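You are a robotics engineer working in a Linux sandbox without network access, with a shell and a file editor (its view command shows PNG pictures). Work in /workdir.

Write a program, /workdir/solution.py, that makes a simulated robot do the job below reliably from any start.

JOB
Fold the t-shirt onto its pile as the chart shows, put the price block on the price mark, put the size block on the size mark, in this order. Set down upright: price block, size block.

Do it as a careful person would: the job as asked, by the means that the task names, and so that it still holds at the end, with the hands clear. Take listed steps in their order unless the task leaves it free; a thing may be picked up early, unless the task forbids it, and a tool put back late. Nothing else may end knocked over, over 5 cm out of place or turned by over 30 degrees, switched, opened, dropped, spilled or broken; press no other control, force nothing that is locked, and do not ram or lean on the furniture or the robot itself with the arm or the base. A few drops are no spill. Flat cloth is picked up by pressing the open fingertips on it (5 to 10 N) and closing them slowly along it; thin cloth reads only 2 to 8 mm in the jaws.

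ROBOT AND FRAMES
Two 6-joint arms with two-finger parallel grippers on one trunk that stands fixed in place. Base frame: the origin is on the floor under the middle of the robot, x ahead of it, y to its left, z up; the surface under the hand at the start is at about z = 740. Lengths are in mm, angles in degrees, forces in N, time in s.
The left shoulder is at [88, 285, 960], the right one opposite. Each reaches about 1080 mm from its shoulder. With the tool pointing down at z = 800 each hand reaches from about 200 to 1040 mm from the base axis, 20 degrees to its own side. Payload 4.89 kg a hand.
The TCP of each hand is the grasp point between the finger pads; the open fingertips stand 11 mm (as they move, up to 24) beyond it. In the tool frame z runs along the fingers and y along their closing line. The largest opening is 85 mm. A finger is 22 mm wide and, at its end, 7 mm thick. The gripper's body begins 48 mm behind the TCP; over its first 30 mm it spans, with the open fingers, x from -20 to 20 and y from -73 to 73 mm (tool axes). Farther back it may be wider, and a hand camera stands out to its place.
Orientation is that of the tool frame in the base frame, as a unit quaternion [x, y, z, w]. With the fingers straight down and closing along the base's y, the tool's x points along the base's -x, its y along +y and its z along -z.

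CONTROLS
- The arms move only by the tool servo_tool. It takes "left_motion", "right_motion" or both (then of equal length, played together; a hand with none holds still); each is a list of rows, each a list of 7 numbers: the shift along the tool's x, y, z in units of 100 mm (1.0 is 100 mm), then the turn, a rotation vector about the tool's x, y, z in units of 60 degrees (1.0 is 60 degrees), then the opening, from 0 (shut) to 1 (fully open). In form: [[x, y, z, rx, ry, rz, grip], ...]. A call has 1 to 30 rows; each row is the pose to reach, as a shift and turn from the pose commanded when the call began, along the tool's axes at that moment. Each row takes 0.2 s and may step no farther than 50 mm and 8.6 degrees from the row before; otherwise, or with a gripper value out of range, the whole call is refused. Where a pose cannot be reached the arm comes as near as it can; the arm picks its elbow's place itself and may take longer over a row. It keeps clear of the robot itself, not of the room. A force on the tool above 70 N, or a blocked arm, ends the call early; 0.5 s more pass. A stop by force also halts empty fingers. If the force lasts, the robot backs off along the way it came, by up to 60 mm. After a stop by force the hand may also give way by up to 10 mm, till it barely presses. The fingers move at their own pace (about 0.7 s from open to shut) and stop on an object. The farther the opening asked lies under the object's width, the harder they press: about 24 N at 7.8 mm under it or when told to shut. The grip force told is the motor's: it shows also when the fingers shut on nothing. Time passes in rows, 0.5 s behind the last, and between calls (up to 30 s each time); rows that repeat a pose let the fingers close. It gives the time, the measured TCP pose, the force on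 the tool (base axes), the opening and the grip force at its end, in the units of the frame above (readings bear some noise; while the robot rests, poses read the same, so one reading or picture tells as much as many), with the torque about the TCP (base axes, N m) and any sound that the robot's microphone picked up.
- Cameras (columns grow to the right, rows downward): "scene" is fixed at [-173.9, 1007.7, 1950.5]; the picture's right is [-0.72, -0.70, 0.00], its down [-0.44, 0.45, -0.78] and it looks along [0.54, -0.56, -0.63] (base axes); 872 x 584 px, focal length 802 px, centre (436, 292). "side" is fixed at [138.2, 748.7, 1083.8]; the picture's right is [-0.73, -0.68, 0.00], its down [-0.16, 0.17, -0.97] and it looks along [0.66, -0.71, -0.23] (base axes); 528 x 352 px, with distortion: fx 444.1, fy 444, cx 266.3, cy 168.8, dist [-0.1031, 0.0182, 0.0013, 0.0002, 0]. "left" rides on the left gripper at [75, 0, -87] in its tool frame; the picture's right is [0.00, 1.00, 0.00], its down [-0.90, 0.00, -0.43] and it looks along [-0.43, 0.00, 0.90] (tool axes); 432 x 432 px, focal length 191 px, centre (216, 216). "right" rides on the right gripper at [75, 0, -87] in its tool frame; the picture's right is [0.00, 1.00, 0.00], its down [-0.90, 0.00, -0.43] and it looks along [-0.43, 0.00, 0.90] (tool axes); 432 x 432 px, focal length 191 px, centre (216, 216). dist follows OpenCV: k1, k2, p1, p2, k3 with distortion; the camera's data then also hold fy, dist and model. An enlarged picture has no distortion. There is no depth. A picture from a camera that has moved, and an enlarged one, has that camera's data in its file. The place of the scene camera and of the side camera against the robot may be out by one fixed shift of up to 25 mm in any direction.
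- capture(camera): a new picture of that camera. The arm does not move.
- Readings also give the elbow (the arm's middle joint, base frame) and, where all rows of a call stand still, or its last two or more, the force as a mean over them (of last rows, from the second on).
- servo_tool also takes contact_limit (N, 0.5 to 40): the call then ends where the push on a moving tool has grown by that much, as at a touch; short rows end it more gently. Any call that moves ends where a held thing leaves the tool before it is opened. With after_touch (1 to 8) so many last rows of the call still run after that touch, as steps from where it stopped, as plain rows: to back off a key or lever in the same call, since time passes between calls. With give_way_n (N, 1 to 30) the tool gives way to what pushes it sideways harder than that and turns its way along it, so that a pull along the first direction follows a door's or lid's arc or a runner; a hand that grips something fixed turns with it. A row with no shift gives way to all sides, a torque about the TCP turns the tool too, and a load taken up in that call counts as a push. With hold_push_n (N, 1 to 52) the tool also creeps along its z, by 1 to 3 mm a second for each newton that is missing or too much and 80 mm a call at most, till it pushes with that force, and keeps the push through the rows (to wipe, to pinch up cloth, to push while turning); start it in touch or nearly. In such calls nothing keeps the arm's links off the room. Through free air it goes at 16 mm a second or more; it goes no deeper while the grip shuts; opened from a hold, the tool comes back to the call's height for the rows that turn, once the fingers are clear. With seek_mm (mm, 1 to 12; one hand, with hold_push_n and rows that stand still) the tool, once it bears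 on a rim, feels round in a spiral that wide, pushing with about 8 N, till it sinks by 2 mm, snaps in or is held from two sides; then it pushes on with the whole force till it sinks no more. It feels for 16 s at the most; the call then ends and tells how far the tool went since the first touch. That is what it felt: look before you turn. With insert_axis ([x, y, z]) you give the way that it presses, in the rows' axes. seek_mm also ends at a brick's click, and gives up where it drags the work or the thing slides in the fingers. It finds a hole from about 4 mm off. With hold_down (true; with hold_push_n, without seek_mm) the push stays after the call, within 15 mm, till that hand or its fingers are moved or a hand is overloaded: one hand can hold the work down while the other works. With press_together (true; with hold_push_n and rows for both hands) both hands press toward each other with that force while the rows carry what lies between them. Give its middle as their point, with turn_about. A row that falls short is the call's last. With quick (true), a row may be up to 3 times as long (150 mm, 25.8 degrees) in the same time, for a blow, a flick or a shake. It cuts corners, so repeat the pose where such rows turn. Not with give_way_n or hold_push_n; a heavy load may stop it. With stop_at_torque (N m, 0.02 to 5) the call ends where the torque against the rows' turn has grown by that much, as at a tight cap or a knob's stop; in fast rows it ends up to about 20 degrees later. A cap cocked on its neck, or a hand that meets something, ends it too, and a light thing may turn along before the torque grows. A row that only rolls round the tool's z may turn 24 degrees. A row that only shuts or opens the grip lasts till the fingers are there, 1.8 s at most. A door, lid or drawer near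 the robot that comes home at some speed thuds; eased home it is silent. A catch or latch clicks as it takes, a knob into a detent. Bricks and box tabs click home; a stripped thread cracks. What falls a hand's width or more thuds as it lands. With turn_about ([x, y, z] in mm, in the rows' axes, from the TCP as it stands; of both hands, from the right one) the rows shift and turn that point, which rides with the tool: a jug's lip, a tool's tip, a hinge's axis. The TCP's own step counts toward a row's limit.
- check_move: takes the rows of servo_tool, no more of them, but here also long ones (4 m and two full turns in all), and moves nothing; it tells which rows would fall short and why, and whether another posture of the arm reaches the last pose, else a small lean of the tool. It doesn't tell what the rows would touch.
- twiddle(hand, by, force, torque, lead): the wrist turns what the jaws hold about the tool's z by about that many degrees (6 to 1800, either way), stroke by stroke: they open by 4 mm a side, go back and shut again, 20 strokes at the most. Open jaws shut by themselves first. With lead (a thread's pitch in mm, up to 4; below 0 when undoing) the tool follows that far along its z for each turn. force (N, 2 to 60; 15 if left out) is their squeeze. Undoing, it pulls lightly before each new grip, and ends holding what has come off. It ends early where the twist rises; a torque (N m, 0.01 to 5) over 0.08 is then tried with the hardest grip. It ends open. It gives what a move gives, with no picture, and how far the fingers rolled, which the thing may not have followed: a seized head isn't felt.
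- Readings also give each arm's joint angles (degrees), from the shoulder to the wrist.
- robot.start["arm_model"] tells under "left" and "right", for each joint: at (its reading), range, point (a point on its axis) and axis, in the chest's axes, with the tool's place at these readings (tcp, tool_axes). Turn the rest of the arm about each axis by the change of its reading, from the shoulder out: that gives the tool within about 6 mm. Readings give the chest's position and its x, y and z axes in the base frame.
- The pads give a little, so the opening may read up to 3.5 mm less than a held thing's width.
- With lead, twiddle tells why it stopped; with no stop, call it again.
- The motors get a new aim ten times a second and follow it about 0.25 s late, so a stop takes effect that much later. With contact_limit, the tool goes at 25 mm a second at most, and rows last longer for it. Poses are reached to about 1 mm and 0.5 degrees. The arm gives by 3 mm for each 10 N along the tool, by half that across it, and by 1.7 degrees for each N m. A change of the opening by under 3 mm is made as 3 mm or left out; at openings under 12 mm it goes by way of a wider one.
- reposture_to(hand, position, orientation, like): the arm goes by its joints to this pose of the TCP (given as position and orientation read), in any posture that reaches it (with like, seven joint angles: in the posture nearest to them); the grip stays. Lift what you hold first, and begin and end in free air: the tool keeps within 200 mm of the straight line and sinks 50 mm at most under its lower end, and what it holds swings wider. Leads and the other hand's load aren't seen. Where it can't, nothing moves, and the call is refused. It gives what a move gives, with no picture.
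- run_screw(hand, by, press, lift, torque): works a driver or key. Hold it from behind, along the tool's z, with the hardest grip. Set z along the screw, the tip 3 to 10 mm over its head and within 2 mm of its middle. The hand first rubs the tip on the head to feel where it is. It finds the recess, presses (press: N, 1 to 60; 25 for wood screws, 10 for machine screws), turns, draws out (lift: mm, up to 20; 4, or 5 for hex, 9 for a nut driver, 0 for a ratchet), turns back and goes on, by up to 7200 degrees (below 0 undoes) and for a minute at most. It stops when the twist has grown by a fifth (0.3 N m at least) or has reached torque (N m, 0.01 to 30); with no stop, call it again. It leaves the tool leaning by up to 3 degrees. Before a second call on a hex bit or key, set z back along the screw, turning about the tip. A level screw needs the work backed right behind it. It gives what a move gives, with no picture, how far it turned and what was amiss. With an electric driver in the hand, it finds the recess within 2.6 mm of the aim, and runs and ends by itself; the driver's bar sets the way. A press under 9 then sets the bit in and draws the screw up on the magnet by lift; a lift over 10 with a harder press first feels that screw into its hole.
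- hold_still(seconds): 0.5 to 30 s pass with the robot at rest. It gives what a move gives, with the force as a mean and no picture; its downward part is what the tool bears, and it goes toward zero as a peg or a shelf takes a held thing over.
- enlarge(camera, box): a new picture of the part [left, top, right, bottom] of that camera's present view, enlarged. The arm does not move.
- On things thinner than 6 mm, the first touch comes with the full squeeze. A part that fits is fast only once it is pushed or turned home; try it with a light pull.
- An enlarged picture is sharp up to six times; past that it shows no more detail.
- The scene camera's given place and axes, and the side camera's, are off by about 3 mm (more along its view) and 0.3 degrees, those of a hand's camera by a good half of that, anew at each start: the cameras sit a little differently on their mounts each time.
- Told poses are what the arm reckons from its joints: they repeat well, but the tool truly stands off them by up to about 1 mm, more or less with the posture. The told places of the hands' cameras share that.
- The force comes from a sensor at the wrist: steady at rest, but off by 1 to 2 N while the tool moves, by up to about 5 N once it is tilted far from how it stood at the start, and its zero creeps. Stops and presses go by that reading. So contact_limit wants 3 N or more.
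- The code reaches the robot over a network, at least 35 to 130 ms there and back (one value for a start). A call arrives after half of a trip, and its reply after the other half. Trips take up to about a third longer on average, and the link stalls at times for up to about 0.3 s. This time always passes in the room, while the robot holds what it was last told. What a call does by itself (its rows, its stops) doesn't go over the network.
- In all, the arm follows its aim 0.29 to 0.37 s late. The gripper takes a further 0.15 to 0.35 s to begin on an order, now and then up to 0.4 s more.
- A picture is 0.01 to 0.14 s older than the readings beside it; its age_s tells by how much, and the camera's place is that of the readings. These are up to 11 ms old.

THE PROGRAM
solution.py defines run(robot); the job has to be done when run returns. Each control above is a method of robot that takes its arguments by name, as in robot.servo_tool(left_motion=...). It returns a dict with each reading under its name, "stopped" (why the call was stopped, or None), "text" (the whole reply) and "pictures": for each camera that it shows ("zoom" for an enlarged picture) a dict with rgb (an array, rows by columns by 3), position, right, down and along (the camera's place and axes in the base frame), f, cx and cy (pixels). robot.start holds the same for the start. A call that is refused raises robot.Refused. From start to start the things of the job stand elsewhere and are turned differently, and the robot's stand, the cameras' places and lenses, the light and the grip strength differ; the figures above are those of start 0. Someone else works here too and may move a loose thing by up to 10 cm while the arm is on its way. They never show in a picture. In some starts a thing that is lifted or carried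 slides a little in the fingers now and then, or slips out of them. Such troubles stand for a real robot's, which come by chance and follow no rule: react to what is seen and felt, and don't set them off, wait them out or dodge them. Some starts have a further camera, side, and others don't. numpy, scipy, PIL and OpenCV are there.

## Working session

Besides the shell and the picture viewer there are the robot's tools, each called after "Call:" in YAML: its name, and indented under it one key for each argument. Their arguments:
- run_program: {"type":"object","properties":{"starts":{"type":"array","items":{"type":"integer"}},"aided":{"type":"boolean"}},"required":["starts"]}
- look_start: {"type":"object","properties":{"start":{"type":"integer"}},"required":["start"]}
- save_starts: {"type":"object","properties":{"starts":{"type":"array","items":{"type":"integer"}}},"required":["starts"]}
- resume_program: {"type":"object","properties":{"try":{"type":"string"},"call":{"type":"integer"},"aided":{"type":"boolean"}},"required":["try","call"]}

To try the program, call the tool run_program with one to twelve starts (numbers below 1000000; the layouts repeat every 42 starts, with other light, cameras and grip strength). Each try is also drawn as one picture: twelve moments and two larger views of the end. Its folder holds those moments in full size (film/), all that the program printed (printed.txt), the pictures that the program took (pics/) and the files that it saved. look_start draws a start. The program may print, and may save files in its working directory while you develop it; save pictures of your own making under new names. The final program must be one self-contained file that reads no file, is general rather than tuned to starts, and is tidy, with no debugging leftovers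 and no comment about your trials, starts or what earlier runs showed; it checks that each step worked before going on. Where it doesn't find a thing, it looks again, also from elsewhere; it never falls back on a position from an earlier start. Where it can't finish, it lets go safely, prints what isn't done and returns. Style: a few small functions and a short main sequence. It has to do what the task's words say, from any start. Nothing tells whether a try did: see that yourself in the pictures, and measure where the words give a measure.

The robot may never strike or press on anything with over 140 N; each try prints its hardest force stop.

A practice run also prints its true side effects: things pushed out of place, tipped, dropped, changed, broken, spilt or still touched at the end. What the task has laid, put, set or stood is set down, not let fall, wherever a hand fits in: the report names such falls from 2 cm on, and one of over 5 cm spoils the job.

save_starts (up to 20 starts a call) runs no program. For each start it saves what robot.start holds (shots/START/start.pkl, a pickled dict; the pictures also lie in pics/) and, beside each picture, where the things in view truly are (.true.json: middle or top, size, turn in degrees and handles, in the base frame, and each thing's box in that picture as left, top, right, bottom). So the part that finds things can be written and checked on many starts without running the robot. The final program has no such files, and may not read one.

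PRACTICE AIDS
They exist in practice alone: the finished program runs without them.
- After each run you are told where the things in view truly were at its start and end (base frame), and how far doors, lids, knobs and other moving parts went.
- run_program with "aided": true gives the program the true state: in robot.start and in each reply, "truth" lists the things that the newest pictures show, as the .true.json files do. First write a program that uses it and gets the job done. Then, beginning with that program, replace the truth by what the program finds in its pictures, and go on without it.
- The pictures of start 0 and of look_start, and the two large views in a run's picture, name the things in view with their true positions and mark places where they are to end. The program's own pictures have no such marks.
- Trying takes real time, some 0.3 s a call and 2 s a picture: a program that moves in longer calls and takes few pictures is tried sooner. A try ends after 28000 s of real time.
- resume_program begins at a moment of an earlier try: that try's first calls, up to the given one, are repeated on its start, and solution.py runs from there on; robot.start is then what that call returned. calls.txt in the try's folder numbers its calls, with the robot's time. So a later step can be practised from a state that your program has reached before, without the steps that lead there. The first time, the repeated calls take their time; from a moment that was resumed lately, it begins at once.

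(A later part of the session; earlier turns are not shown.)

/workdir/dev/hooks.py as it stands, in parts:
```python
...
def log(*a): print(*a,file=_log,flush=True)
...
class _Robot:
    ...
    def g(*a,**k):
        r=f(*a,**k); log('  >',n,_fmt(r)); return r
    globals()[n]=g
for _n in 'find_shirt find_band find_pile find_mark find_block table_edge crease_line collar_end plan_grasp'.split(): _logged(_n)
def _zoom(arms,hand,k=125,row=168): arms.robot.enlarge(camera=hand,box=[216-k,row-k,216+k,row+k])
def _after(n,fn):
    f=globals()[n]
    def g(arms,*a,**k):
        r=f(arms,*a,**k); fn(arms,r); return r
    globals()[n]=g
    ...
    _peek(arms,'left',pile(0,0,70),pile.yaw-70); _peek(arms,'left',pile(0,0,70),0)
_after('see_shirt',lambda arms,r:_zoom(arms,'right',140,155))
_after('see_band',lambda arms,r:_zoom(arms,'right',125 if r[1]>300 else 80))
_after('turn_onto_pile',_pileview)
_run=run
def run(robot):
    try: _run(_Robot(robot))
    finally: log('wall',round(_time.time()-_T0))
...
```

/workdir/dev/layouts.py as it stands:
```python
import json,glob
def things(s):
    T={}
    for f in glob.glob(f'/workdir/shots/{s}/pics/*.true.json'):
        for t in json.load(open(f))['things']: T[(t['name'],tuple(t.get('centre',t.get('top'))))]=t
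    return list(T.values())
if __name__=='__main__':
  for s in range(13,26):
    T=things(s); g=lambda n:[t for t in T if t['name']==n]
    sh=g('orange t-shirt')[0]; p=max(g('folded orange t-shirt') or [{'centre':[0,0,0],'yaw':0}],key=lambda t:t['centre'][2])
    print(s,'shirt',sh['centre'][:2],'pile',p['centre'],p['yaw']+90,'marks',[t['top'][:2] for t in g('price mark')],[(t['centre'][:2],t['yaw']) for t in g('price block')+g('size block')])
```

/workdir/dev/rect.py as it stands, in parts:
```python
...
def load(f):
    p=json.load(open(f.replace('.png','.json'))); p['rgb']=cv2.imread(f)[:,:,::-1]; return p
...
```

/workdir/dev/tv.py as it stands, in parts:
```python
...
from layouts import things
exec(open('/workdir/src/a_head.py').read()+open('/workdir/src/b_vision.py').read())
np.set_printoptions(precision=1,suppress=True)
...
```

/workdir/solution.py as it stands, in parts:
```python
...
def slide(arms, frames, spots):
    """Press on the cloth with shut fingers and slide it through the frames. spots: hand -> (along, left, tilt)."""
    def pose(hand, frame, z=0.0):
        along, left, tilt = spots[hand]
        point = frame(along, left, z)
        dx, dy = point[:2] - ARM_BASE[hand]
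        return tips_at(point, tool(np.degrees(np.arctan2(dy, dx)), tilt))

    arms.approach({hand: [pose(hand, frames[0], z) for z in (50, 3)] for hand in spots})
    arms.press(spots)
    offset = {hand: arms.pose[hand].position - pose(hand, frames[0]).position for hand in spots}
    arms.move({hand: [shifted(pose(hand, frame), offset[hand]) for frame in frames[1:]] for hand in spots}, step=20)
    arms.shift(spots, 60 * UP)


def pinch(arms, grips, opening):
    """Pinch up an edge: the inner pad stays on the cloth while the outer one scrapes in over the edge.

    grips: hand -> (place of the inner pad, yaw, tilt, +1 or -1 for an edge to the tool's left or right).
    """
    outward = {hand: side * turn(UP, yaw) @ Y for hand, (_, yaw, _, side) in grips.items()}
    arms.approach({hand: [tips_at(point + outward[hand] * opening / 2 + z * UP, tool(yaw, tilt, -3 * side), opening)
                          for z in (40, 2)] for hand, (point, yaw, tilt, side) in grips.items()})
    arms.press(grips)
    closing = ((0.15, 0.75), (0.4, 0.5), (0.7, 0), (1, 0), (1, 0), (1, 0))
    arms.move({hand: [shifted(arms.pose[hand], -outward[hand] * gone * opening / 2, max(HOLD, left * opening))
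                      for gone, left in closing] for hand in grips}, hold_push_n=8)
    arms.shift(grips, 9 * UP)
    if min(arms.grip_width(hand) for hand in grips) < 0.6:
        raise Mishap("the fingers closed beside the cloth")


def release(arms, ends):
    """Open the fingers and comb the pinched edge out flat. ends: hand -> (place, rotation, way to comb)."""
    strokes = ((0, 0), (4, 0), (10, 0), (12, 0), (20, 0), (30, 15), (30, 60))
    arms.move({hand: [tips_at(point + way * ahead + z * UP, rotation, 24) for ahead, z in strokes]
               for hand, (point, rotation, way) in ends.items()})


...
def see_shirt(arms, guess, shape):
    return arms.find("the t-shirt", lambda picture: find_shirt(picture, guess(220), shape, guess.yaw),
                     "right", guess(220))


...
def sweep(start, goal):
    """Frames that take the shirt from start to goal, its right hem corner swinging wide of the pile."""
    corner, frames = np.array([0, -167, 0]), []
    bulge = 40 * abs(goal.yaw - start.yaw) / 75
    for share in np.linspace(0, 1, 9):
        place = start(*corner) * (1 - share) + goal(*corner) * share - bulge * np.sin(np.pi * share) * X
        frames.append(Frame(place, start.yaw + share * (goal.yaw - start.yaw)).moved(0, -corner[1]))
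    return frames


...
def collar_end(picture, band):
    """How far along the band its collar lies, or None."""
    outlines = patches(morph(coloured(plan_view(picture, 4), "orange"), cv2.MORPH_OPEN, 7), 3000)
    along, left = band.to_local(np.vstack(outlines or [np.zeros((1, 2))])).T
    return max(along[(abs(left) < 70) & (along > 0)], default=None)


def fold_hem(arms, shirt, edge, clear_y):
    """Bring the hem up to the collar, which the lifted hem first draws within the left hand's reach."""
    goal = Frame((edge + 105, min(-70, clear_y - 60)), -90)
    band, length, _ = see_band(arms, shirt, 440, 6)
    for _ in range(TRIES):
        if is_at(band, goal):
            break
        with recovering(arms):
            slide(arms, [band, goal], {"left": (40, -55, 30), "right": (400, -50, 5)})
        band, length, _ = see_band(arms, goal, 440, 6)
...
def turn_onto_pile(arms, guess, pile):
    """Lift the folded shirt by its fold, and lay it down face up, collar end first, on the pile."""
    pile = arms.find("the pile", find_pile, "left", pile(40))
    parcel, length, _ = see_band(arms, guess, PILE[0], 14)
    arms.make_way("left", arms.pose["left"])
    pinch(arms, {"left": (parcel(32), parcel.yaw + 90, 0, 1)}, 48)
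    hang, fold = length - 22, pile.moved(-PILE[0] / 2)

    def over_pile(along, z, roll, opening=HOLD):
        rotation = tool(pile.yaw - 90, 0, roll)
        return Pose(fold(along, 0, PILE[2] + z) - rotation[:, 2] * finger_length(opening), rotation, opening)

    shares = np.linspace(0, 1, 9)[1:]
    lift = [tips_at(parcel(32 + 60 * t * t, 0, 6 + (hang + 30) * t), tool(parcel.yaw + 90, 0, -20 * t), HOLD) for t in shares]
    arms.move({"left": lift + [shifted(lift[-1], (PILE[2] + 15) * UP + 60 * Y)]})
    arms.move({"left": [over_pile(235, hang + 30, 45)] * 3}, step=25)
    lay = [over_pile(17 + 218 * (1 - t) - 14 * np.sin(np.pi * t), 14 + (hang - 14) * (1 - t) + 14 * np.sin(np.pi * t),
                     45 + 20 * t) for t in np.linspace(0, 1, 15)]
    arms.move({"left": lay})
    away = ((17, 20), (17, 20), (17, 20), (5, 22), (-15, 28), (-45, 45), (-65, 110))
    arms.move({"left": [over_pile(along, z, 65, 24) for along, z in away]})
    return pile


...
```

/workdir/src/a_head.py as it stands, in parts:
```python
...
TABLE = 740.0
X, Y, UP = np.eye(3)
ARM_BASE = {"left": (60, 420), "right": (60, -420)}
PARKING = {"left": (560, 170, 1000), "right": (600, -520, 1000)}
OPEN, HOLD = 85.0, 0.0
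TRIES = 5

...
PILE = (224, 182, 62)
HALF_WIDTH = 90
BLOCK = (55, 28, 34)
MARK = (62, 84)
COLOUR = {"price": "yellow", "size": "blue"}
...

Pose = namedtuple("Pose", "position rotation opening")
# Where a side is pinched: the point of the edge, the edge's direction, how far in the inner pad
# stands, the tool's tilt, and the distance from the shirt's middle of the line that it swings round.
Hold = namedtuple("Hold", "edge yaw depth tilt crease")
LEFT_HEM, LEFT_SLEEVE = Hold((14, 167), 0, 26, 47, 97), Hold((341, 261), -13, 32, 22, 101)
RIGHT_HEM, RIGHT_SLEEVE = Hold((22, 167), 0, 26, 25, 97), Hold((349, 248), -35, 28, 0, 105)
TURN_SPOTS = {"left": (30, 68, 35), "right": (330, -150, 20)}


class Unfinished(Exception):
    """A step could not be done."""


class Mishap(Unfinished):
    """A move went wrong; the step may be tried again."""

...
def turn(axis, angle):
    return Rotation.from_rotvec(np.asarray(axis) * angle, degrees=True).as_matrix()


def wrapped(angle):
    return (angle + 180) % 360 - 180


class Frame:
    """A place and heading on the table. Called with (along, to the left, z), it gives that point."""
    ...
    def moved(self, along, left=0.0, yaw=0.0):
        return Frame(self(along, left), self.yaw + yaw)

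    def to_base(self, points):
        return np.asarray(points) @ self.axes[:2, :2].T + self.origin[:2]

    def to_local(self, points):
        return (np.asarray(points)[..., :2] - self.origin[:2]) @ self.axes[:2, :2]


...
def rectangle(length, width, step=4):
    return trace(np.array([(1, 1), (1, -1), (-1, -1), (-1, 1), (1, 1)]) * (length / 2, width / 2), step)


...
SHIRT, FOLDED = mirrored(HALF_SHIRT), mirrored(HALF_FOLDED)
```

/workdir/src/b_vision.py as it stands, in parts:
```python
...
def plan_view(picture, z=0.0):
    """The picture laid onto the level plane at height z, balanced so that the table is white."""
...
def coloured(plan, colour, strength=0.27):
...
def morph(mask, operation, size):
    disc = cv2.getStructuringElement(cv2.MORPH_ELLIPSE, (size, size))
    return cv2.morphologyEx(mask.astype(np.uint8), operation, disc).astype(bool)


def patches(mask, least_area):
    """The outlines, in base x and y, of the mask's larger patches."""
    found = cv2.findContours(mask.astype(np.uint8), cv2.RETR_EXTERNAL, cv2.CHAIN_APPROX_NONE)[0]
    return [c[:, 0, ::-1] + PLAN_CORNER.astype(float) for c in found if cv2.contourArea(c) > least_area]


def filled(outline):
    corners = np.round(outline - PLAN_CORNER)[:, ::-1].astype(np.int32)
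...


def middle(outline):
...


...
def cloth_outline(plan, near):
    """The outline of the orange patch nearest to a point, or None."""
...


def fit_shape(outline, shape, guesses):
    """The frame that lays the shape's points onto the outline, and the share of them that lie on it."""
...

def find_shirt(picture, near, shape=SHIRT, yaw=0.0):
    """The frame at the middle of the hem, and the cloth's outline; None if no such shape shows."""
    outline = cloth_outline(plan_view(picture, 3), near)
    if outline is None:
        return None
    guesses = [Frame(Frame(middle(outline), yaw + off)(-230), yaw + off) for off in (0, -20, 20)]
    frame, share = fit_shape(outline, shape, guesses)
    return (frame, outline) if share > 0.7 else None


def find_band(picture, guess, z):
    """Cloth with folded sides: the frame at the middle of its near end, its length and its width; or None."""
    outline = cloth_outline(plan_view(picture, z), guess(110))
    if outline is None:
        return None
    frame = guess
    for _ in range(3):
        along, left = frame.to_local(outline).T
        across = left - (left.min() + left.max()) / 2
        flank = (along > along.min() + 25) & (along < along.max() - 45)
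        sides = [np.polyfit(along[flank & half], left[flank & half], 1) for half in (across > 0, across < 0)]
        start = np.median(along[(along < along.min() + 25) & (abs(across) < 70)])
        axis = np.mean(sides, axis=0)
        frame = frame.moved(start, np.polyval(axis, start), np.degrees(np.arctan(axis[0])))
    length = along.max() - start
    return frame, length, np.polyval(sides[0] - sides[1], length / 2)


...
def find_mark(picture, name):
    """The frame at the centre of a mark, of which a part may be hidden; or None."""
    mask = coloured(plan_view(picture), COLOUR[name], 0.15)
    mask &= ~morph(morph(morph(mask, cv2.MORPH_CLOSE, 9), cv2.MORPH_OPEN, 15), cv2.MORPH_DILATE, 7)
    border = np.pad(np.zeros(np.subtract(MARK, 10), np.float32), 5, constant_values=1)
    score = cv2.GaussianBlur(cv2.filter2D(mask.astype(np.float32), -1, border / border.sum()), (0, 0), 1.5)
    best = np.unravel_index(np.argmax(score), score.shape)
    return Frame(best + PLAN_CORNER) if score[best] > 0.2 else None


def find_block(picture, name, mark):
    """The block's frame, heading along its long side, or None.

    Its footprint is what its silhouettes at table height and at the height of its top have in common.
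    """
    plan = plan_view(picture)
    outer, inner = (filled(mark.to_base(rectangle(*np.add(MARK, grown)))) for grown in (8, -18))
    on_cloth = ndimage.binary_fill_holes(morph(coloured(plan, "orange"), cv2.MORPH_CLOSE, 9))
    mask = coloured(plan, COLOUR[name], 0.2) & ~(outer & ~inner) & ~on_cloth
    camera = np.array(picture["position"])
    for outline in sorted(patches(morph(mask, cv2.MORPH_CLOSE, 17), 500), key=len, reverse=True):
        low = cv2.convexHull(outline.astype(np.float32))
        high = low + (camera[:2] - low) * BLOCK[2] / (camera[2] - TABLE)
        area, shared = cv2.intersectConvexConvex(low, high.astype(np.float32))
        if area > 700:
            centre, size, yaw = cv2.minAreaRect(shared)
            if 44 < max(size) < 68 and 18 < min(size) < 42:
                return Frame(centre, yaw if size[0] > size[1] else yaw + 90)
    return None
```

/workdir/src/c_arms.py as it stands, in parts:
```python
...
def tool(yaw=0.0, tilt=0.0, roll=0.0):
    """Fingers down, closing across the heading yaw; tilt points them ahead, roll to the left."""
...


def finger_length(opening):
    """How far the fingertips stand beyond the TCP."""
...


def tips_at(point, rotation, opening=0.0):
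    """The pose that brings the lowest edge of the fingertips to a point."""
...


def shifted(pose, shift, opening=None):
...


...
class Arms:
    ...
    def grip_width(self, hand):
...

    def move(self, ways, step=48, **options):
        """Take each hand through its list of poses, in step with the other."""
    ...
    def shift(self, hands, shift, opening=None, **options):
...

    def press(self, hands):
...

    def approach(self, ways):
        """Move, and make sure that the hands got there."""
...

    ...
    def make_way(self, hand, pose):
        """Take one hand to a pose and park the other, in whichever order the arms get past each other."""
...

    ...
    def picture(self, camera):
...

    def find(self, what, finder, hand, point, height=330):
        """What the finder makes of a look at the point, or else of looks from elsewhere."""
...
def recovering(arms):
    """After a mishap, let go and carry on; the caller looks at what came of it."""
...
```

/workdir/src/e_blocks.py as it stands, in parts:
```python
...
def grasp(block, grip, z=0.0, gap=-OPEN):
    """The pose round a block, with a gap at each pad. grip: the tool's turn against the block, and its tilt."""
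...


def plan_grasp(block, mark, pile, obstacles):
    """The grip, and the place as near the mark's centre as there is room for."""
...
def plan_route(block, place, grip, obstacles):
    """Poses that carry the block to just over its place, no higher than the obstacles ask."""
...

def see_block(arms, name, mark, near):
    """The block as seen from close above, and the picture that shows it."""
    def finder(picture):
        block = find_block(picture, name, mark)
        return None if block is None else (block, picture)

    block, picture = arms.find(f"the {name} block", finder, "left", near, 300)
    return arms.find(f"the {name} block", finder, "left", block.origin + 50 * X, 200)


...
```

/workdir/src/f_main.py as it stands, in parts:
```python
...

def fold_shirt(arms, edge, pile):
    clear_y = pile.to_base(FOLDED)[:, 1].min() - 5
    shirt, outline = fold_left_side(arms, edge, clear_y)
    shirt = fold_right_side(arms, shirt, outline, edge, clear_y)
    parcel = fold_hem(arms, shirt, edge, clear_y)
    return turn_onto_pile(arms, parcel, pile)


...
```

View /workdir/dev/sheet.png

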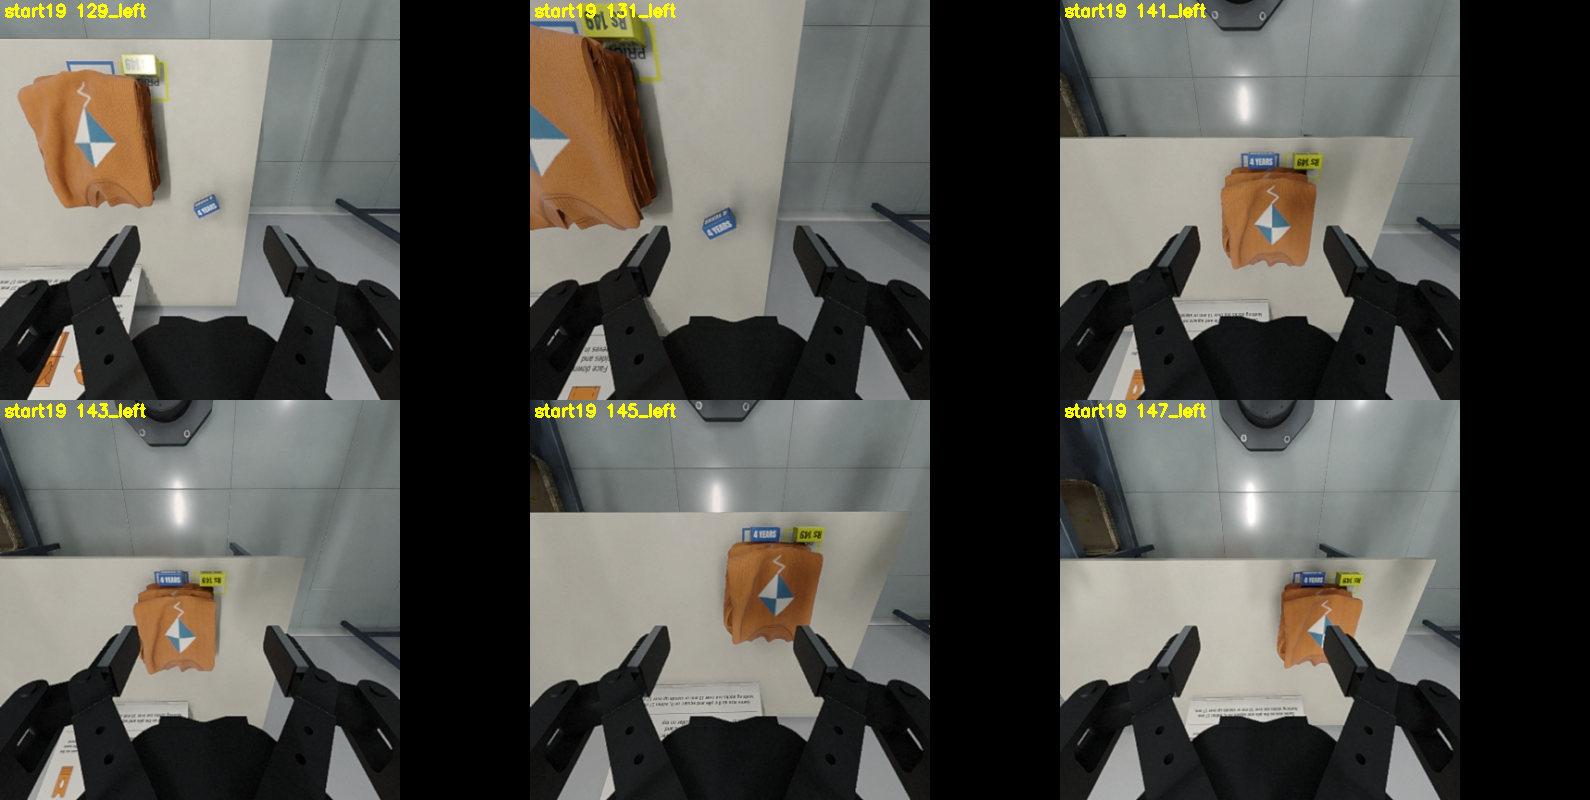

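```bash
cd /workdir && cp -r src src_old1 && python3 - <<'EOF'
import re
a=open('src/a_head.py').read()
a=a.replace('OPEN, HOLD = 85.0, 0.0\nTRIES = 5','OPEN = 85.0\nTRIES = 6')
a=a[:a.index('Pose = namedtuple')]+'''Pose = namedtuple("Pose", "position rotation opening")

# Where a side is pinched: the point of the edge, the edge's direction, how far in the inner pad
# stands, the tool's tilt, and the distance from the shirt's middle of the line that it swings round.
Hold = namedtuple("Hold", "edge yaw depth tilt crease")
LEFT, RIGHT = 1, -1
HOLDS = {LEFT: {"left": Hold((14, 167), 0, 28, 47, 97), "right": Hold((341, 261), -13, 30, 22, 101)},
         RIGHT: {"left": Hold((22, 167), 0, 28, 25, 97), "right": Hold((349, 248), -35, 28, 0, 105)}}
# Where the hands press to slide the shirt before each fold, as (along, to the left, tilt).
SPOTS = {LEFT: {"left": (50, 30, 35), "right": (310, -150, 20)},
         RIGHT: {"left": (34, 50, 35), "right": (330, -150, 20)},
         "hem": {"left": (40, -55, 30), "right": (400, -50, 5)}}


'''+a[a.index('class Unfinished'):]
open('src/a_head.py','w').write(a)

b=open('src/b_vision.py').read()
old=b[b.index('def find_shirt'):b.index('def find_band')]
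b=b.replace(old,'''def find_shirt(picture, guess):
    """The frame at the middle of the hem, and the cloth's outline; None unless the right half lies flat."""
    outline = cloth_outline(plan_view(picture, 3), guess(220))
    if outline is None:
        return None
    yaws = guess.yaw + np.array([0, -20, 20, -40, 40])
    frame, share = fit_shape(outline, SHIRT[SHIRT[:, 1] < 60], [Frame(middle(outline), yaw).moved(-230) for yaw in yaws])
    return (frame, outline) if share > 0.7 else None


''')
old=b[b.index('def find_block'):]
b=b.replace(old,'''def find_block(picture, name, mark):
    """The block's frame, heading along its long side, or None.

    Its footprint is what its silhouettes at table height and at the height of its top have in common.
    """
    plan = plan_view(picture)
    mask = coloured(plan, COLOUR[name], 0.2)
    outer, inner = (filled(mark.to_base(rectangle(*np.add(MARK, grown)))) for grown in (8, -18))
    on_cloth = ndimage.binary_fill_holes(morph(coloured(plan, "orange"), cv2.MORPH_CLOSE, 9))
    mask &= (~outer | inner | bulk(mask)) & ~on_cloth
    camera = np.array(picture["position"])
    for outline in sorted(patches(morph(mask, cv2.MORPH_CLOSE, 17), 500), key=len, reverse=True):
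        low = cv2.convexHull(outline.astype(np.float32))
        high = low + (camera[:2] - low) * BLOCK[2] / (camera[2] - TABLE)
        area, shared = cv2.intersectConvexConvex(low, high.astype(np.float32))
        if area > 700:
            centre, size, yaw = cv2.minAreaRect(shared)
            if 44 < max(size) < 68 and 18 < min(size) < 42:
                return Frame(centre, yaw if size[0] > size[1] else yaw + 90)
    return None


def stands_at(picture, name, place):
    """Whether the block's top shows where it would if the block stood at that place."""
    top = morph(coloured(plan_view(picture, BLOCK[2]), COLOUR[name], 0.2), cv2.MORPH_CLOSE, 17)
    return top[filled(place.to_base(rectangle(BLOCK[0] - 6, BLOCK[1] - 6)))].mean() > 0.8


''')
b=b.replace('''    mask &= ~morph(morph(morph(mask, cv2.MORPH_CLOSE, 9), cv2.MORPH_OPEN, 15), cv2.MORPH_DILATE, 7)
''','''    mask &= ~morph(bulk(mask), cv2.MORPH_DILATE, 7)
''')
b=b.replace('''def patches(''','''def bulk(mask):
    """The mask without its thin lines."""
    return morph(morph(mask, cv2.MORPH_CLOSE, 9), cv2.MORPH_OPEN, 15)


def patches(''')
open('src/b_vision.py','w').write(b)
EOF
cat dev/tv.py; cat dev/fake2.py
```

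```text
import sys,time; sys.path.insert(0,'/workdir/dev')
from rect import load
from layouts import things
exec(open('/workdir/src/a_head.py').read()+open('/workdir/src/b_vision.py').read())
np.set_printoptions(precision=1,suppress=True)
for s in (2,4,5,10,11,13,17,19,21,25):
    T=things(s); g=lambda n:[t for t in T if t['name']==n]; d=f'/workdir/runs/015_start{s}/pics/'
    t0=time.time()
    pr=load(d+'003_right.png'); pl=load(d+'002_left.png'); zl=load(d+'004_zoom.png'); zp=load(sorted(__import__('glob').glob(d+'*zoom.png'))[-1])
    sh=g('orange t-shirt')[0]; c=np.array(sh['own_corners']); hem=(c[0]+c[1])/2; u=np.array(sh['neck'])-hem
    f,o=find_shirt(pr,np.array([830,-300]))
    out=[s,'edge',table_edge(pr)-g('price mark')[0]['top'][0]+60,table_edge(pl)-g('price mark')[0]['top'][0]+60,'shirt',(f.origin-hem)[:2],round(f.yaw-np.degrees(np.arctan2(u[1],u[0])),1)]
    p=max(g('folded orange t-shirt') or [{'centre':[0,0,0],'yaw':0}],key=lambda t:t['centre'][2])
    for pic in (pl,zl,zp):
        f=find_pile(pic); out+=['pile',None if f is None else (f.to_local(np.array(p['centre']))*-1,round(f.yaw-p['yaw']-90,1))]
    out=out[:4]+out[7:9]
    for n in('price','size'):
        for pic in (pl,zl):
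            mk=find_mark(pic,n); r=find_block(pic,n,mk); t=g(n+' block')[0]
            out+=[n[0],None if r is None else f"{(r.origin-t['centre'])[:2]} {(r.yaw-t['yaw']+90)%180-90:.0f}"]
    print(*out,round(time.time()-t0,1))
import sys,glob; sys.path.insert(0,'/workdir/dev')
from fake import Fake
from layouts import things
import fake
src=''.join(open(f).read() for f in sorted(glob.glob('/workdir/src/[a-f]_*.py')))
EXTRA={13:((848,90,792),-112)}
def trial(n,blocks_only=False):
    g={}; exec(src,g); np=g['np']; Frame=g['Frame']; T=things(n); get=lambda k:[t for t in T if t['name']==k]
    sh=get('orange t-shirt')[0]; c=np.array(sh['own_corners']); hem=(c[0]+c[1])/2; u=np.array(sh['neck'])-hem
    P=get('folded orange t-shirt')
    p=max(P,key=lambda t:t['centre'][2]) if P else dict(centre=EXTRA.get(n,((830,100,0),0))[0],yaw=EXTRA.get(n,(0,-90))[1])
    st=dict(shirt=Frame(hem,np.degrees(np.arctan2(u[1],u[0]))),crease={1:260.,-1:260.},length=446)
    mk=(get('price mark') or [None])[0]; mk=np.array(mk['top']) if mk else np.array(get('size mark')[0]['top'])+[0,95,0]
    marks={'price':Frame(mk),'size':Frame(mk-[0,95,0])}
    B={k:Frame(get(k+' block')[0]['centre'],get(k+' block')[0]['yaw']) if get(k+' block') else Frame(mk+[150,170,0]) for k in marks}
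    g['table_edge']=lambda p:mk[0]-62; g['find_pile']=lambda pic:Frame(p['centre'],p['yaw']+90); g['find_mark']=lambda pic,k:marks[k]
    g['find_shirt']=lambda *a:(st['shirt'],None); g['crease_line']=lambda s,o,side:np.array([st['crease'][side]]*2)
    g['find_band']=lambda *a:(st['shirt'],st['length'],183); g['collar_end']=lambda *a:None; g['find_block']=lambda pic,k,m,*a:B[k]
    def wrap(name,fn):
        f=g[name]
        def w(*a,**k):
            r=f(*a,**k); fn(a,r); return r
        g[name]=w
    wrap('slide',lambda a,r:st.update(shirt=a[1][-1])); wrap('fold_side',lambda a,r:st['crease'].update({a[2]:91.}))
    wrap('fold_hem',lambda a,r:st.update(shirt=r,length=226))
    f=Fake(n); out=[]
    def placed(a,r):
        k=min(B,key=lambda k:np.linalg.norm(B[k].origin-a[0].origin)); B[k]=a[1]; out.append(f'{k} across {a[2]} off {(a[1].origin-marks[k].origin)[:2].round()} yaw {a[1].yaw} z {r[0].position[2]-775:.0f} legs {len(r)-1}')
    wrap('plan_route',placed)
    g['Arms'].grip_width=lambda s,h:40.
    servo=f.servo_tool
    def sv(**k):
        m=len(f.notes); r=servo(**k); fr=sys._getframe(1); names=[]
        while fr: names.append(fr.f_code.co_name); fr=fr.f_back
        if len(f.notes)>m: f.notes[-1]='<'.join([x for x in names if x not in('play','move','shift','w')][:2])+' '+f.notes[-1].split(' q ')[0]
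        return r
    f.servo_tool=sv
    if blocks_only: g['fold_shirt']=lambda a,e,p:p
    g['run'](f)
    print('start',n,'time',round(f.t),'calls',f.n,'pile',p['centre'][:2],p['yaw']+90,'edge',mk[0]-60,'|',' | '.join(out)); 
    for x in f.notes: print('    ',x)
for a in sys.argv[1:]:
    if a!='-b': trial(int(a),'-b' in sys.argv)
```

```bash
cd /workdir && cat > src/d_cloth.py <<'EOF'
# ---------------------------------------------------------------- handling cloth

def slide(arms, frames, spots):
    """Press on the cloth with shut fingers and slide it through the frames."""
    def pose(hand, frame, z=0.0):
        along, left, tilt = spots[hand]
        point = frame(along, left, z)
        dx, dy = point[:2] - ARM_BASE[hand]
        return tips_at(point, tool(np.degrees(np.arctan2(dy, dx)), tilt))

    arms.approach({hand: [pose(hand, frames[0], z) for z in (50, 3)] for hand in spots})
    arms.press(spots)
    offset = {hand: arms.pose[hand].position - pose(hand, frames[0]).position for hand in spots}
    arms.move({hand: [shifted(pose(hand, frame), offset[hand]) for frame in frames[1:]] for hand in spots}, step=20)
    arms.shift(spots, 60 * UP)


def sweep(start, goal):
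    """Frames that take the shirt from start to goal, its right hem corner swinging wide of the pile."""
    corner, frames = np.array([0, -167, 0]), []
    bulge = 40 * abs(goal.yaw - start.yaw) / 75
    for share in np.linspace(0, 1, 9):
        place = start(*corner) * (1 - share) + goal(*corner) * share - bulge * np.sin(np.pi * share) * X
        frames.append(Frame(place, start.yaw + share * (goal.yaw - start.yaw)).moved(0, -corner[1]))
    return frames


def check_holding(arms, hands):
    if min(arms.grip_width(hand) for hand in hands) < 0.6:
        raise Mishap("the cloth is not in the fingers")


def pinch(arms, grips, opening):
    """Pinch up an edge: the inner pad stays on the cloth while the outer one scrapes in over the edge.

    grips: hand -> (place of the inner pad, yaw, tilt, LEFT or RIGHT for the side on which the edge lies).
    """
    outward = {hand: side * turn(UP, yaw) @ Y for hand, (_, yaw, _, side) in grips.items()}
    arms.approach({hand: [tips_at(point + outward[hand] * opening / 2 + z * UP, tool(yaw, tilt, -3 * side), opening)
                          for z in (40, 2)] for hand, (point, yaw, tilt, side) in grips.items()})
    arms.press(grips)
    closing = ((0.15, 0.75), (0.4, 0.5), (0.7, 0), (1, 0), (1, 0), (1, 0))
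    arms.move({hand: [shifted(arms.pose[hand], -outward[hand] * gone * opening / 2, left * opening)
                      for gone, left in closing] for hand in grips}, hold_push_n=8)
    arms.shift(grips, 9 * UP)
    check_holding(arms, grips)


def release(arms, ends):
    """Open the fingers and comb the pinched edge out flat. ends: hand -> (place, rotation, way to comb)."""
    strokes = ((0, 0), (4, 0), (10, 0), (12, 0), (20, 0), (30, 15), (30, 60))
    arms.move({hand: [tips_at(point + way * ahead + z * UP, rotation, 24) for ahead, z in strokes]
               for hand, (point, rotation, way) in ends.items()})


def side_reach(shirt, outline, side):
    """How far the cloth reaches to one side of the shirt's middle, where each hand works."""
    along, left = shirt.to_local(outline).T
    return {hand: np.max(side * left[abs(along - at) < 30], initial=0) for hand, at in (("left", 50), ("right", 350))}


def unfolded(shirt, outline, side):
    """The hands at whose end this side is not folded in."""
    return [hand for hand, reach in side_reach(shirt, outline, side).items() if reach > HALF_WIDTH + 25]


def turn_side_over(arms, shirt, outline, side, edge):
    """Pinch a side at its hem and its sleeve, and lay it over like a page."""
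    grips, arcs, ends = {}, {}, {}
    for hand in unfolded(shirt, outline, side):
        hold = HOLDS[side][hand]
        spot = np.add(hold.edge, (max(0, edge + 14 - shirt(hold.edge[0], side * hold.edge[1])[0]), 0))
        outward = (turn(UP, hold.yaw) @ Y)[:2]
        rim = shirt.to_local(outline) * (1, side) - spot
        ahead = rim[(abs(rim @ (outward[1], -outward[0])) < 8) & (abs(rim @ outward) < 60)] @ outward
        along, left = spot + (max(ahead, default=0) - hold.depth) * outward
        spare = HALF_WIDTH - side_reach(shirt, outline, -side)[hand]
        crease = hold.crease + (np.clip(spare, -8, 8) / 2 if abs(spare) < 25 else 0)
        grips[hand] = shirt(along, side * left), shirt.yaw + side * hold.yaw, hold.tilt, side
        arcs[hand] = []
        for share in np.linspace(0, 1, 17)[1:]:
            yaw = shirt.yaw + side * hold.yaw * (1 - 2 * share)
            point = shirt(along, side * (crease + (left - crease) * np.cos(share * np.pi)),
                          6 + 6 * share + 0.8 * (left - crease) * np.sin(share * np.pi))
            arcs[hand].append(tips_at(point, tool(yaw, hold.tilt)))
        ends[hand] = point, tool(yaw, hold.tilt), -side * turn(UP, yaw) @ Y
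    pinch(arms, grips, 38)
    arms.move(arcs)
    release(arms, ends)


def see_shirt(arms, guess):
    return arms.find("the t-shirt", lambda picture: find_shirt(picture, guess), "right", guess(220))


def see_fold(arms, shirt):
    """The shirt and its outline after a fold; where its shape no longer tells, its frame stays as it was."""
    def finder(picture):
        outline = cloth_outline(plan_view(picture, 3), shirt(220))
        return None if outline is None else find_shirt(picture, shirt) or (shirt, outline)

    return arms.find("the t-shirt", finder, "right", shirt(220))


def see_band(arms, guess, length, z):
    return arms.find("the t-shirt", lambda picture: find_band(picture, guess, z), "right", guess(length / 2))


def lies_at(frame, goal):
    return np.linalg.norm(frame.origin - goal.origin) < 15 and abs(frame.yaw - goal.yaw) < 5


def fold_side(arms, shirt, outline, side, goal, edge):
    """Slide the shirt to the goal, where both hands reach that side, and fold it in."""
    for _ in range(TRIES):
        if len(unfolded(shirt, outline, side)) == 2 and not lies_at(shirt, goal):
            with recovering(arms):
                slide(arms, sweep(shirt, goal), SPOTS[side])
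            shirt, outline = see_shirt(arms, goal)
        else:
            with recovering(arms):
                turn_side_over(arms, shirt, outline, side, edge)
            shirt, outline = see_fold(arms, shirt)
        if not unfolded(shirt, outline, side):
            return shirt, outline
    raise Unfinished("a side would not fold in")


def collar_end(picture, band):
    """How far along the band its collar lies, or None."""
    outlines = patches(morph(coloured(plan_view(picture, 4), "orange"), cv2.MORPH_OPEN, 7), 3000)
    along, left = band.to_local(np.vstack(outlines or [np.zeros((1, 2))])).T
    return max(along[(abs(left) < 70) & (along > 0)], default=None)


HEM = dict(spots={"left": (-70, 35), "right": (66, 5)}, depth=26, short=22, z=20, roll=-15)


def turn_hem_over(arms, band, length):
    """Bring the hem up to the collar, which the lifted hem first draws within the left hand's reach."""
    spots, depth, short, z_end, roll_end = HEM.values()

    def carry(way, rolls):
        arms.move({hand: [tips_at(band(along, left, z), tool(band.yaw + 90, tilt, roll))
                          for (along, z), roll in zip(way, rolls)] for hand, (left, tilt) in spots.items()})

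    pinch(arms, {hand: (band(depth, left), band.yaw + 90, tilt, LEFT) for hand, (left, tilt) in spots.items()}, 38)
    radius = (length - short) / 2 - depth
    end = min(length - short - depth, band.origin[1] + 320)
    top = min(depth + 100, end - 264)
    carry([(depth + (top - depth) * t, 6 + 224 * np.sin(t * np.pi / 2)) for t in np.linspace(0, 1, 9)[1:]], [0] * 8)
    carry([(top + (end - radius - top) * t, 230 - 60 * t * t) for t in np.linspace(0, 1, 6)[1:]], [0] * 5)
    apex, collar = end - radius, collar_end(arms.picture("right"), band)
    if collar is not None and abs(collar - short - depth - end) < 70:
        end = collar - short - depth
    shares = np.linspace(0, 1, 11)[1:]
    carry([(apex + (end - apex) * np.sin(t * np.pi / 2), z_end + (170 - z_end) * np.cos(t * np.pi / 2) * (1 - 0.3 * t))
           for t in shares], roll_end * shares)
    release(arms, {hand: (band(end, left, z_end), tool(band.yaw + 90, tilt, roll_end), band.axes @ X)
                   for hand, (left, tilt) in spots.items()})


def fold_hem(arms, band, goal):
    """Slide the band to the goal, where both hands reach its hem, and fold it in half."""
    band, length, _ = see_band(arms, band, 440, 6)
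    for _ in range(TRIES):
        with recovering(arms):
            if lies_at(band, goal):
                turn_hem_over(arms, band, length)
            else:
                slide(arms, [band, goal], SPOTS["hem"])
        band, length, _ = see_band(arms, goal, 440, 6)
        if length < PILE[0] + 40:
            return band
    raise Unfinished("the hem would not fold up")


def lay_on_pile(arms, parcel, length, pile):
    """Lift the folded shirt by its fold, and lay it down face up, collar end first, on the pile."""
    hang, fold = length - 22, pile.moved(-PILE[0] / 2)

    def over_pile(along, z, roll, opening=0.0):
        rotation = tool(pile.yaw - 90, 0, roll)
        return Pose(fold(along, 0, PILE[2] + z) - rotation[:, 2] * finger_length(opening), rotation, opening)

    shares = np.linspace(0, 1, 9)[1:]
    lift = [tips_at(parcel(32 + 60 * t * t, 0, 6 + (hang + 30) * t), tool(parcel.yaw + 90, 0, -20 * t)) for t in shares]
    arms.move({"left": lift + [shifted(lift[-1], (PILE[2] + 15) * UP + 60 * Y)]})
    arms.move({"left": [over_pile(235, hang + 30, 45)] * 3}, step=25)
    lay = [over_pile(17 + 218 * (1 - t) - 14 * np.sin(np.pi * t), 14 + (hang - 14) * (1 - t) + 14 * np.sin(np.pi * t),
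                     45 + 20 * t) for t in np.linspace(0, 1, 15)]
    arms.move({"left": lay})
    away = ((17, 20), (17, 20), (17, 20), (5, 22), (-15, 28), (-45, 45), (-65, 110))
    arms.move({"left": [over_pile(along, z, 65, 24) for along, z in away]})


def turn_onto_pile(arms, parcel, pile):
    """Turn the folded shirt over onto the pile; gives the pile's frame."""
    pile = arms.find("the pile", find_pile, "left", pile(40))
    for _ in range(TRIES):
        parcel, length, _ = see_band(arms, parcel, PILE[0], 14)
        with recovering(arms):
            arms.make_way("left", arms.pose["left"])
            pinch(arms, {"left": (parcel(32), parcel.yaw + 90, 0, LEFT)}, 48)
            lay_on_pile(arms, parcel, length, pile)
            return pile
    raise Unfinished("the folded shirt could not be picked up")


def fold_shirt(arms, edge, pile):
    clear_y = pile.to_base(FOLDED)[:, 1].min() - 5
    shirt, outline = see_shirt(arms, Frame((edge + 30, -300)))
    shirt, outline = fold_side(arms, shirt, outline, LEFT, Frame((min(edge + 3, 607), min(-400, clear_y - 315))), edge)
    shirt, outline = fold_side(arms, shirt, outline, RIGHT, Frame((edge + 185, min(-130, clear_y - 70)), -75), edge)
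    parcel = fold_hem(arms, shirt, Frame((edge + 105, min(-70, clear_y - 60)), -90))
    return turn_onto_pile(arms, parcel, pile)


EOF
python3 - <<'EOF'
e=open('/workdir/src/e_blocks.py').read()
e=e[:e.index('def see_block')]+'''def pick_up(arms, name, mark, block, grip):
    """Take the block in the left hand, after a last look from just above it; gives where it stood."""
    arms.approach({"left": [grasp(block, grip, 130, OPEN), grasp(block, grip, 90, OPEN)]})
    seen = find_block(arms.picture("left"), name, mark)
    if seen is None or np.linalg.norm(seen.origin - block.origin) > 10 or abs(wrapped(2 * (seen.yaw - block.yaw))) > 24:
        raise Mishap("the block is no longer where it was")
    block = Frame(seen.origin, block.yaw + wrapped(2 * (seen.yaw - block.yaw)) / 2)
    arms.approach({"left": [grasp(block, grip, z, 11) for z in (90, 60, 35)]})
    arms.move({"left": [grasp(block, grip, 0, 11)]}, step=5, contact_limit=6)
    if arms.reading["stopped"]:
        raise Mishap("the fingers came down on something")
    arms.shift(["left"], 0, opening=0)
    if arms.grip_width("left") < 20:
        raise Mishap("the fingers closed beside the block")
    return block


def put_down(arms, route):
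    """Carry the block along the route, lower it till it stands, and draw the hand up."""
    arms.move({"left": route}, step=30)
    arms.shift(["left"], -24 * UP, step=3, contact_limit=4)
    arms.shift(["left"], 0, opening=arms.grip_width("left") + 11)
    arms.shift(["left"], 120 * UP)


def set_block(arms, name, marks, pile):
    """Carry a block to its mark and set it down there."""
    def finder(picture):
        if place is not None and stands_at(picture, name, place):
            return place, []
        blocks = {other: find_block(picture, other, marks[other]) for other in marks}
        block = blocks.pop(name)
        return None if block is None else (block, [(other, BLOCK) for other in blocks.values() if other])

    near, place = marks["price"](140, 100), None
    for _ in range(TRIES):
        block, others = arms.find(f"the {name} block", finder, "left", near, 300)
        if block is place:
            return
        obstacles = [(pile, (*PILE[:2], PILE[2] + 40))] + others
        grip, place = plan_grasp(block, marks[name], pile, obstacles)
        near = block.origin
        with recovering(arms):
            block = pick_up(arms, name, marks[name], block, grip)
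            near = place.origin
            put_down(arms, plan_route(block, place, grip, obstacles))
    raise Unfinished(f"the {name} block would not stay on its mark")


'''
open('/workdir/src/e_blocks.py','w').write(e)
f=open('/workdir/src/f_main.py').read()
f=f[:f.index('def fold_shirt')]+f[f.index('def run('):]
open('/workdir/src/f_main.py','w').write(f)
h=open('/workdir/dev/hooks.py').read()
h=h.replace("crease_line collar_end plan_grasp'","stands_at collar_end plan_grasp'")
h=h.replace("_after('see_shirt',lambda arms,r:_zoom(arms,'right',140,155))","_after('see_fold',lambda arms,r:(_zoom(arms,'right',140,155),log('  reach',[round(v) for s in(1,-1) for v in side_reach(*r,s).values()])))")
h=h.replace("_after('see_band',lambda arms,r:_zoom(arms,'right',125 if r[1]>300 else 80))","def _sb(arms,r):\n    if r[1]>300 and abs(r[0].yaw+90)<8: _zoom(arms,'right',125)\n    if r[1]<300 and _sys._getframe(2).f_code.co_name!='fold_hem': _zoom(arms,'right',80)\n_after('see_band',_sb)")
open('/workdir/dev/hooks.py','w').write(h)
EOF
cd /workdir && cat > dev/tv3.py <<'EOF'
import sys,time; sys.path.insert(0,'/workdir/dev')
from rect import load
from layouts import things
exec(open('/workdir/src/a_head.py').read()+open('/workdir/src/b_vision.py').read())
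np.set_printoptions(precision=1,suppress=True)
for s in (2,4,5,10,11,13,17,19,21,25):
    T=things(s); g=lambda n:[t for t in T if t['name']==n]; d=f'/workdir/runs/015_start{s}/pics/'
    t0=time.time()
    pr=load(d+'003_right.png'); pl=load(d+'002_left.png')
    sh=g('orange t-shirt')[0]; c=np.array(sh['own_corners']); hem=(c[0]+c[1])/2; u=np.array(sh['neck'])-hem
    f,o=find_shirt(pr,Frame((620,-300)))
    out=[s,'shirt',(f.origin-hem)[:2],round(f.yaw-np.degrees(np.arctan2(u[1],u[0])),1),round(time.time()-t0,1)]
    for n in('price','size'):
            mk=find_mark(pl,n); r=find_block(pl,n,mk); t=g(n+' block')[0]
            out+=[n[0],None if r is None else f"{(r.origin-t['centre'])[:2]} {(r.yaw-t['yaw']+90)%180-90:.0f}"]
    print(*out)
for n in(129,141,143,145,147,149):
    p=load(f'/workdir/runs/017_start19/pics/{n}_left.png'); r=[find_block(p,k,m) for k,m in(('price',Frame((699,194))),('size',Frame((699,97))))]
    print(n,[None if b is None else (b.origin[:2],round(b.yaw)) for b in r],stands_at(p,'price',Frame((679,194),90)),stands_at(p,'size',Frame((678,97),90)))
EOF
python3 dev/tv3.py
```

```text
2 shirt [1.5 0.1] 0.3 0.2 p [0.7 0.6] 0 s [1.5 0.3] 0
4 shirt [0.3 0.9] 0.2 0.1 p [ 0.1 -2.7] 6 s [2.5 2. ] 1
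5 shirt [-1.8  1.6] 0.0 0.1 p [-0.5 -1.4] 0 s [-1.3 -1.7] -1
10 shirt [-1.2 -2. ] 0.0 0.2 p [-0.6 -1. ] -0 s None
11 shirt [-1.2 -1.8] 0.3 0.1 p [ 0.9 -1.5] 0 s [2.6 0.1] 2
13 shirt [ 0.1 -3.7] 0.1 0.1 p [-0.8 -0.8] 0 s [-1.1 -1. ] 1
17 shirt [-3.5 -0.2] 0.4 0.1 p [-1.3 -0.8] 1 s [-0.6 -2.8] 1
19 shirt [1.  1.1] 0.0 0.2 p [0.6 2.6] 1 s [0.6 1.6] 2
21 shirt [-0.9  4.1] 0.2 0.2 p [-2.2  1.6] -0 s [-0.6  4. ] 1
25 shirt [-1.3  0.2] 0.1 0.1 p [1.5 0.9] -0 s [1.3 0.8] -1
129 [None, (array([946.4, 308.7]), 121)] False False
141 [(array([681.9, 195. ]), 90), (array([679.2, 102.6]), 90)] True True
143 [(array([680.8, 195.5]), 90), None] True True
145 [(array([680.2, 192.9]), 90), (array([678.4,  96.8]), 90)] True True
147 [(array([680.8, 193.6]), 90), (array([679.5,  99.9]), 90)] True True
149 [None, (array([679.5,  96.8]), 90)] True True
```

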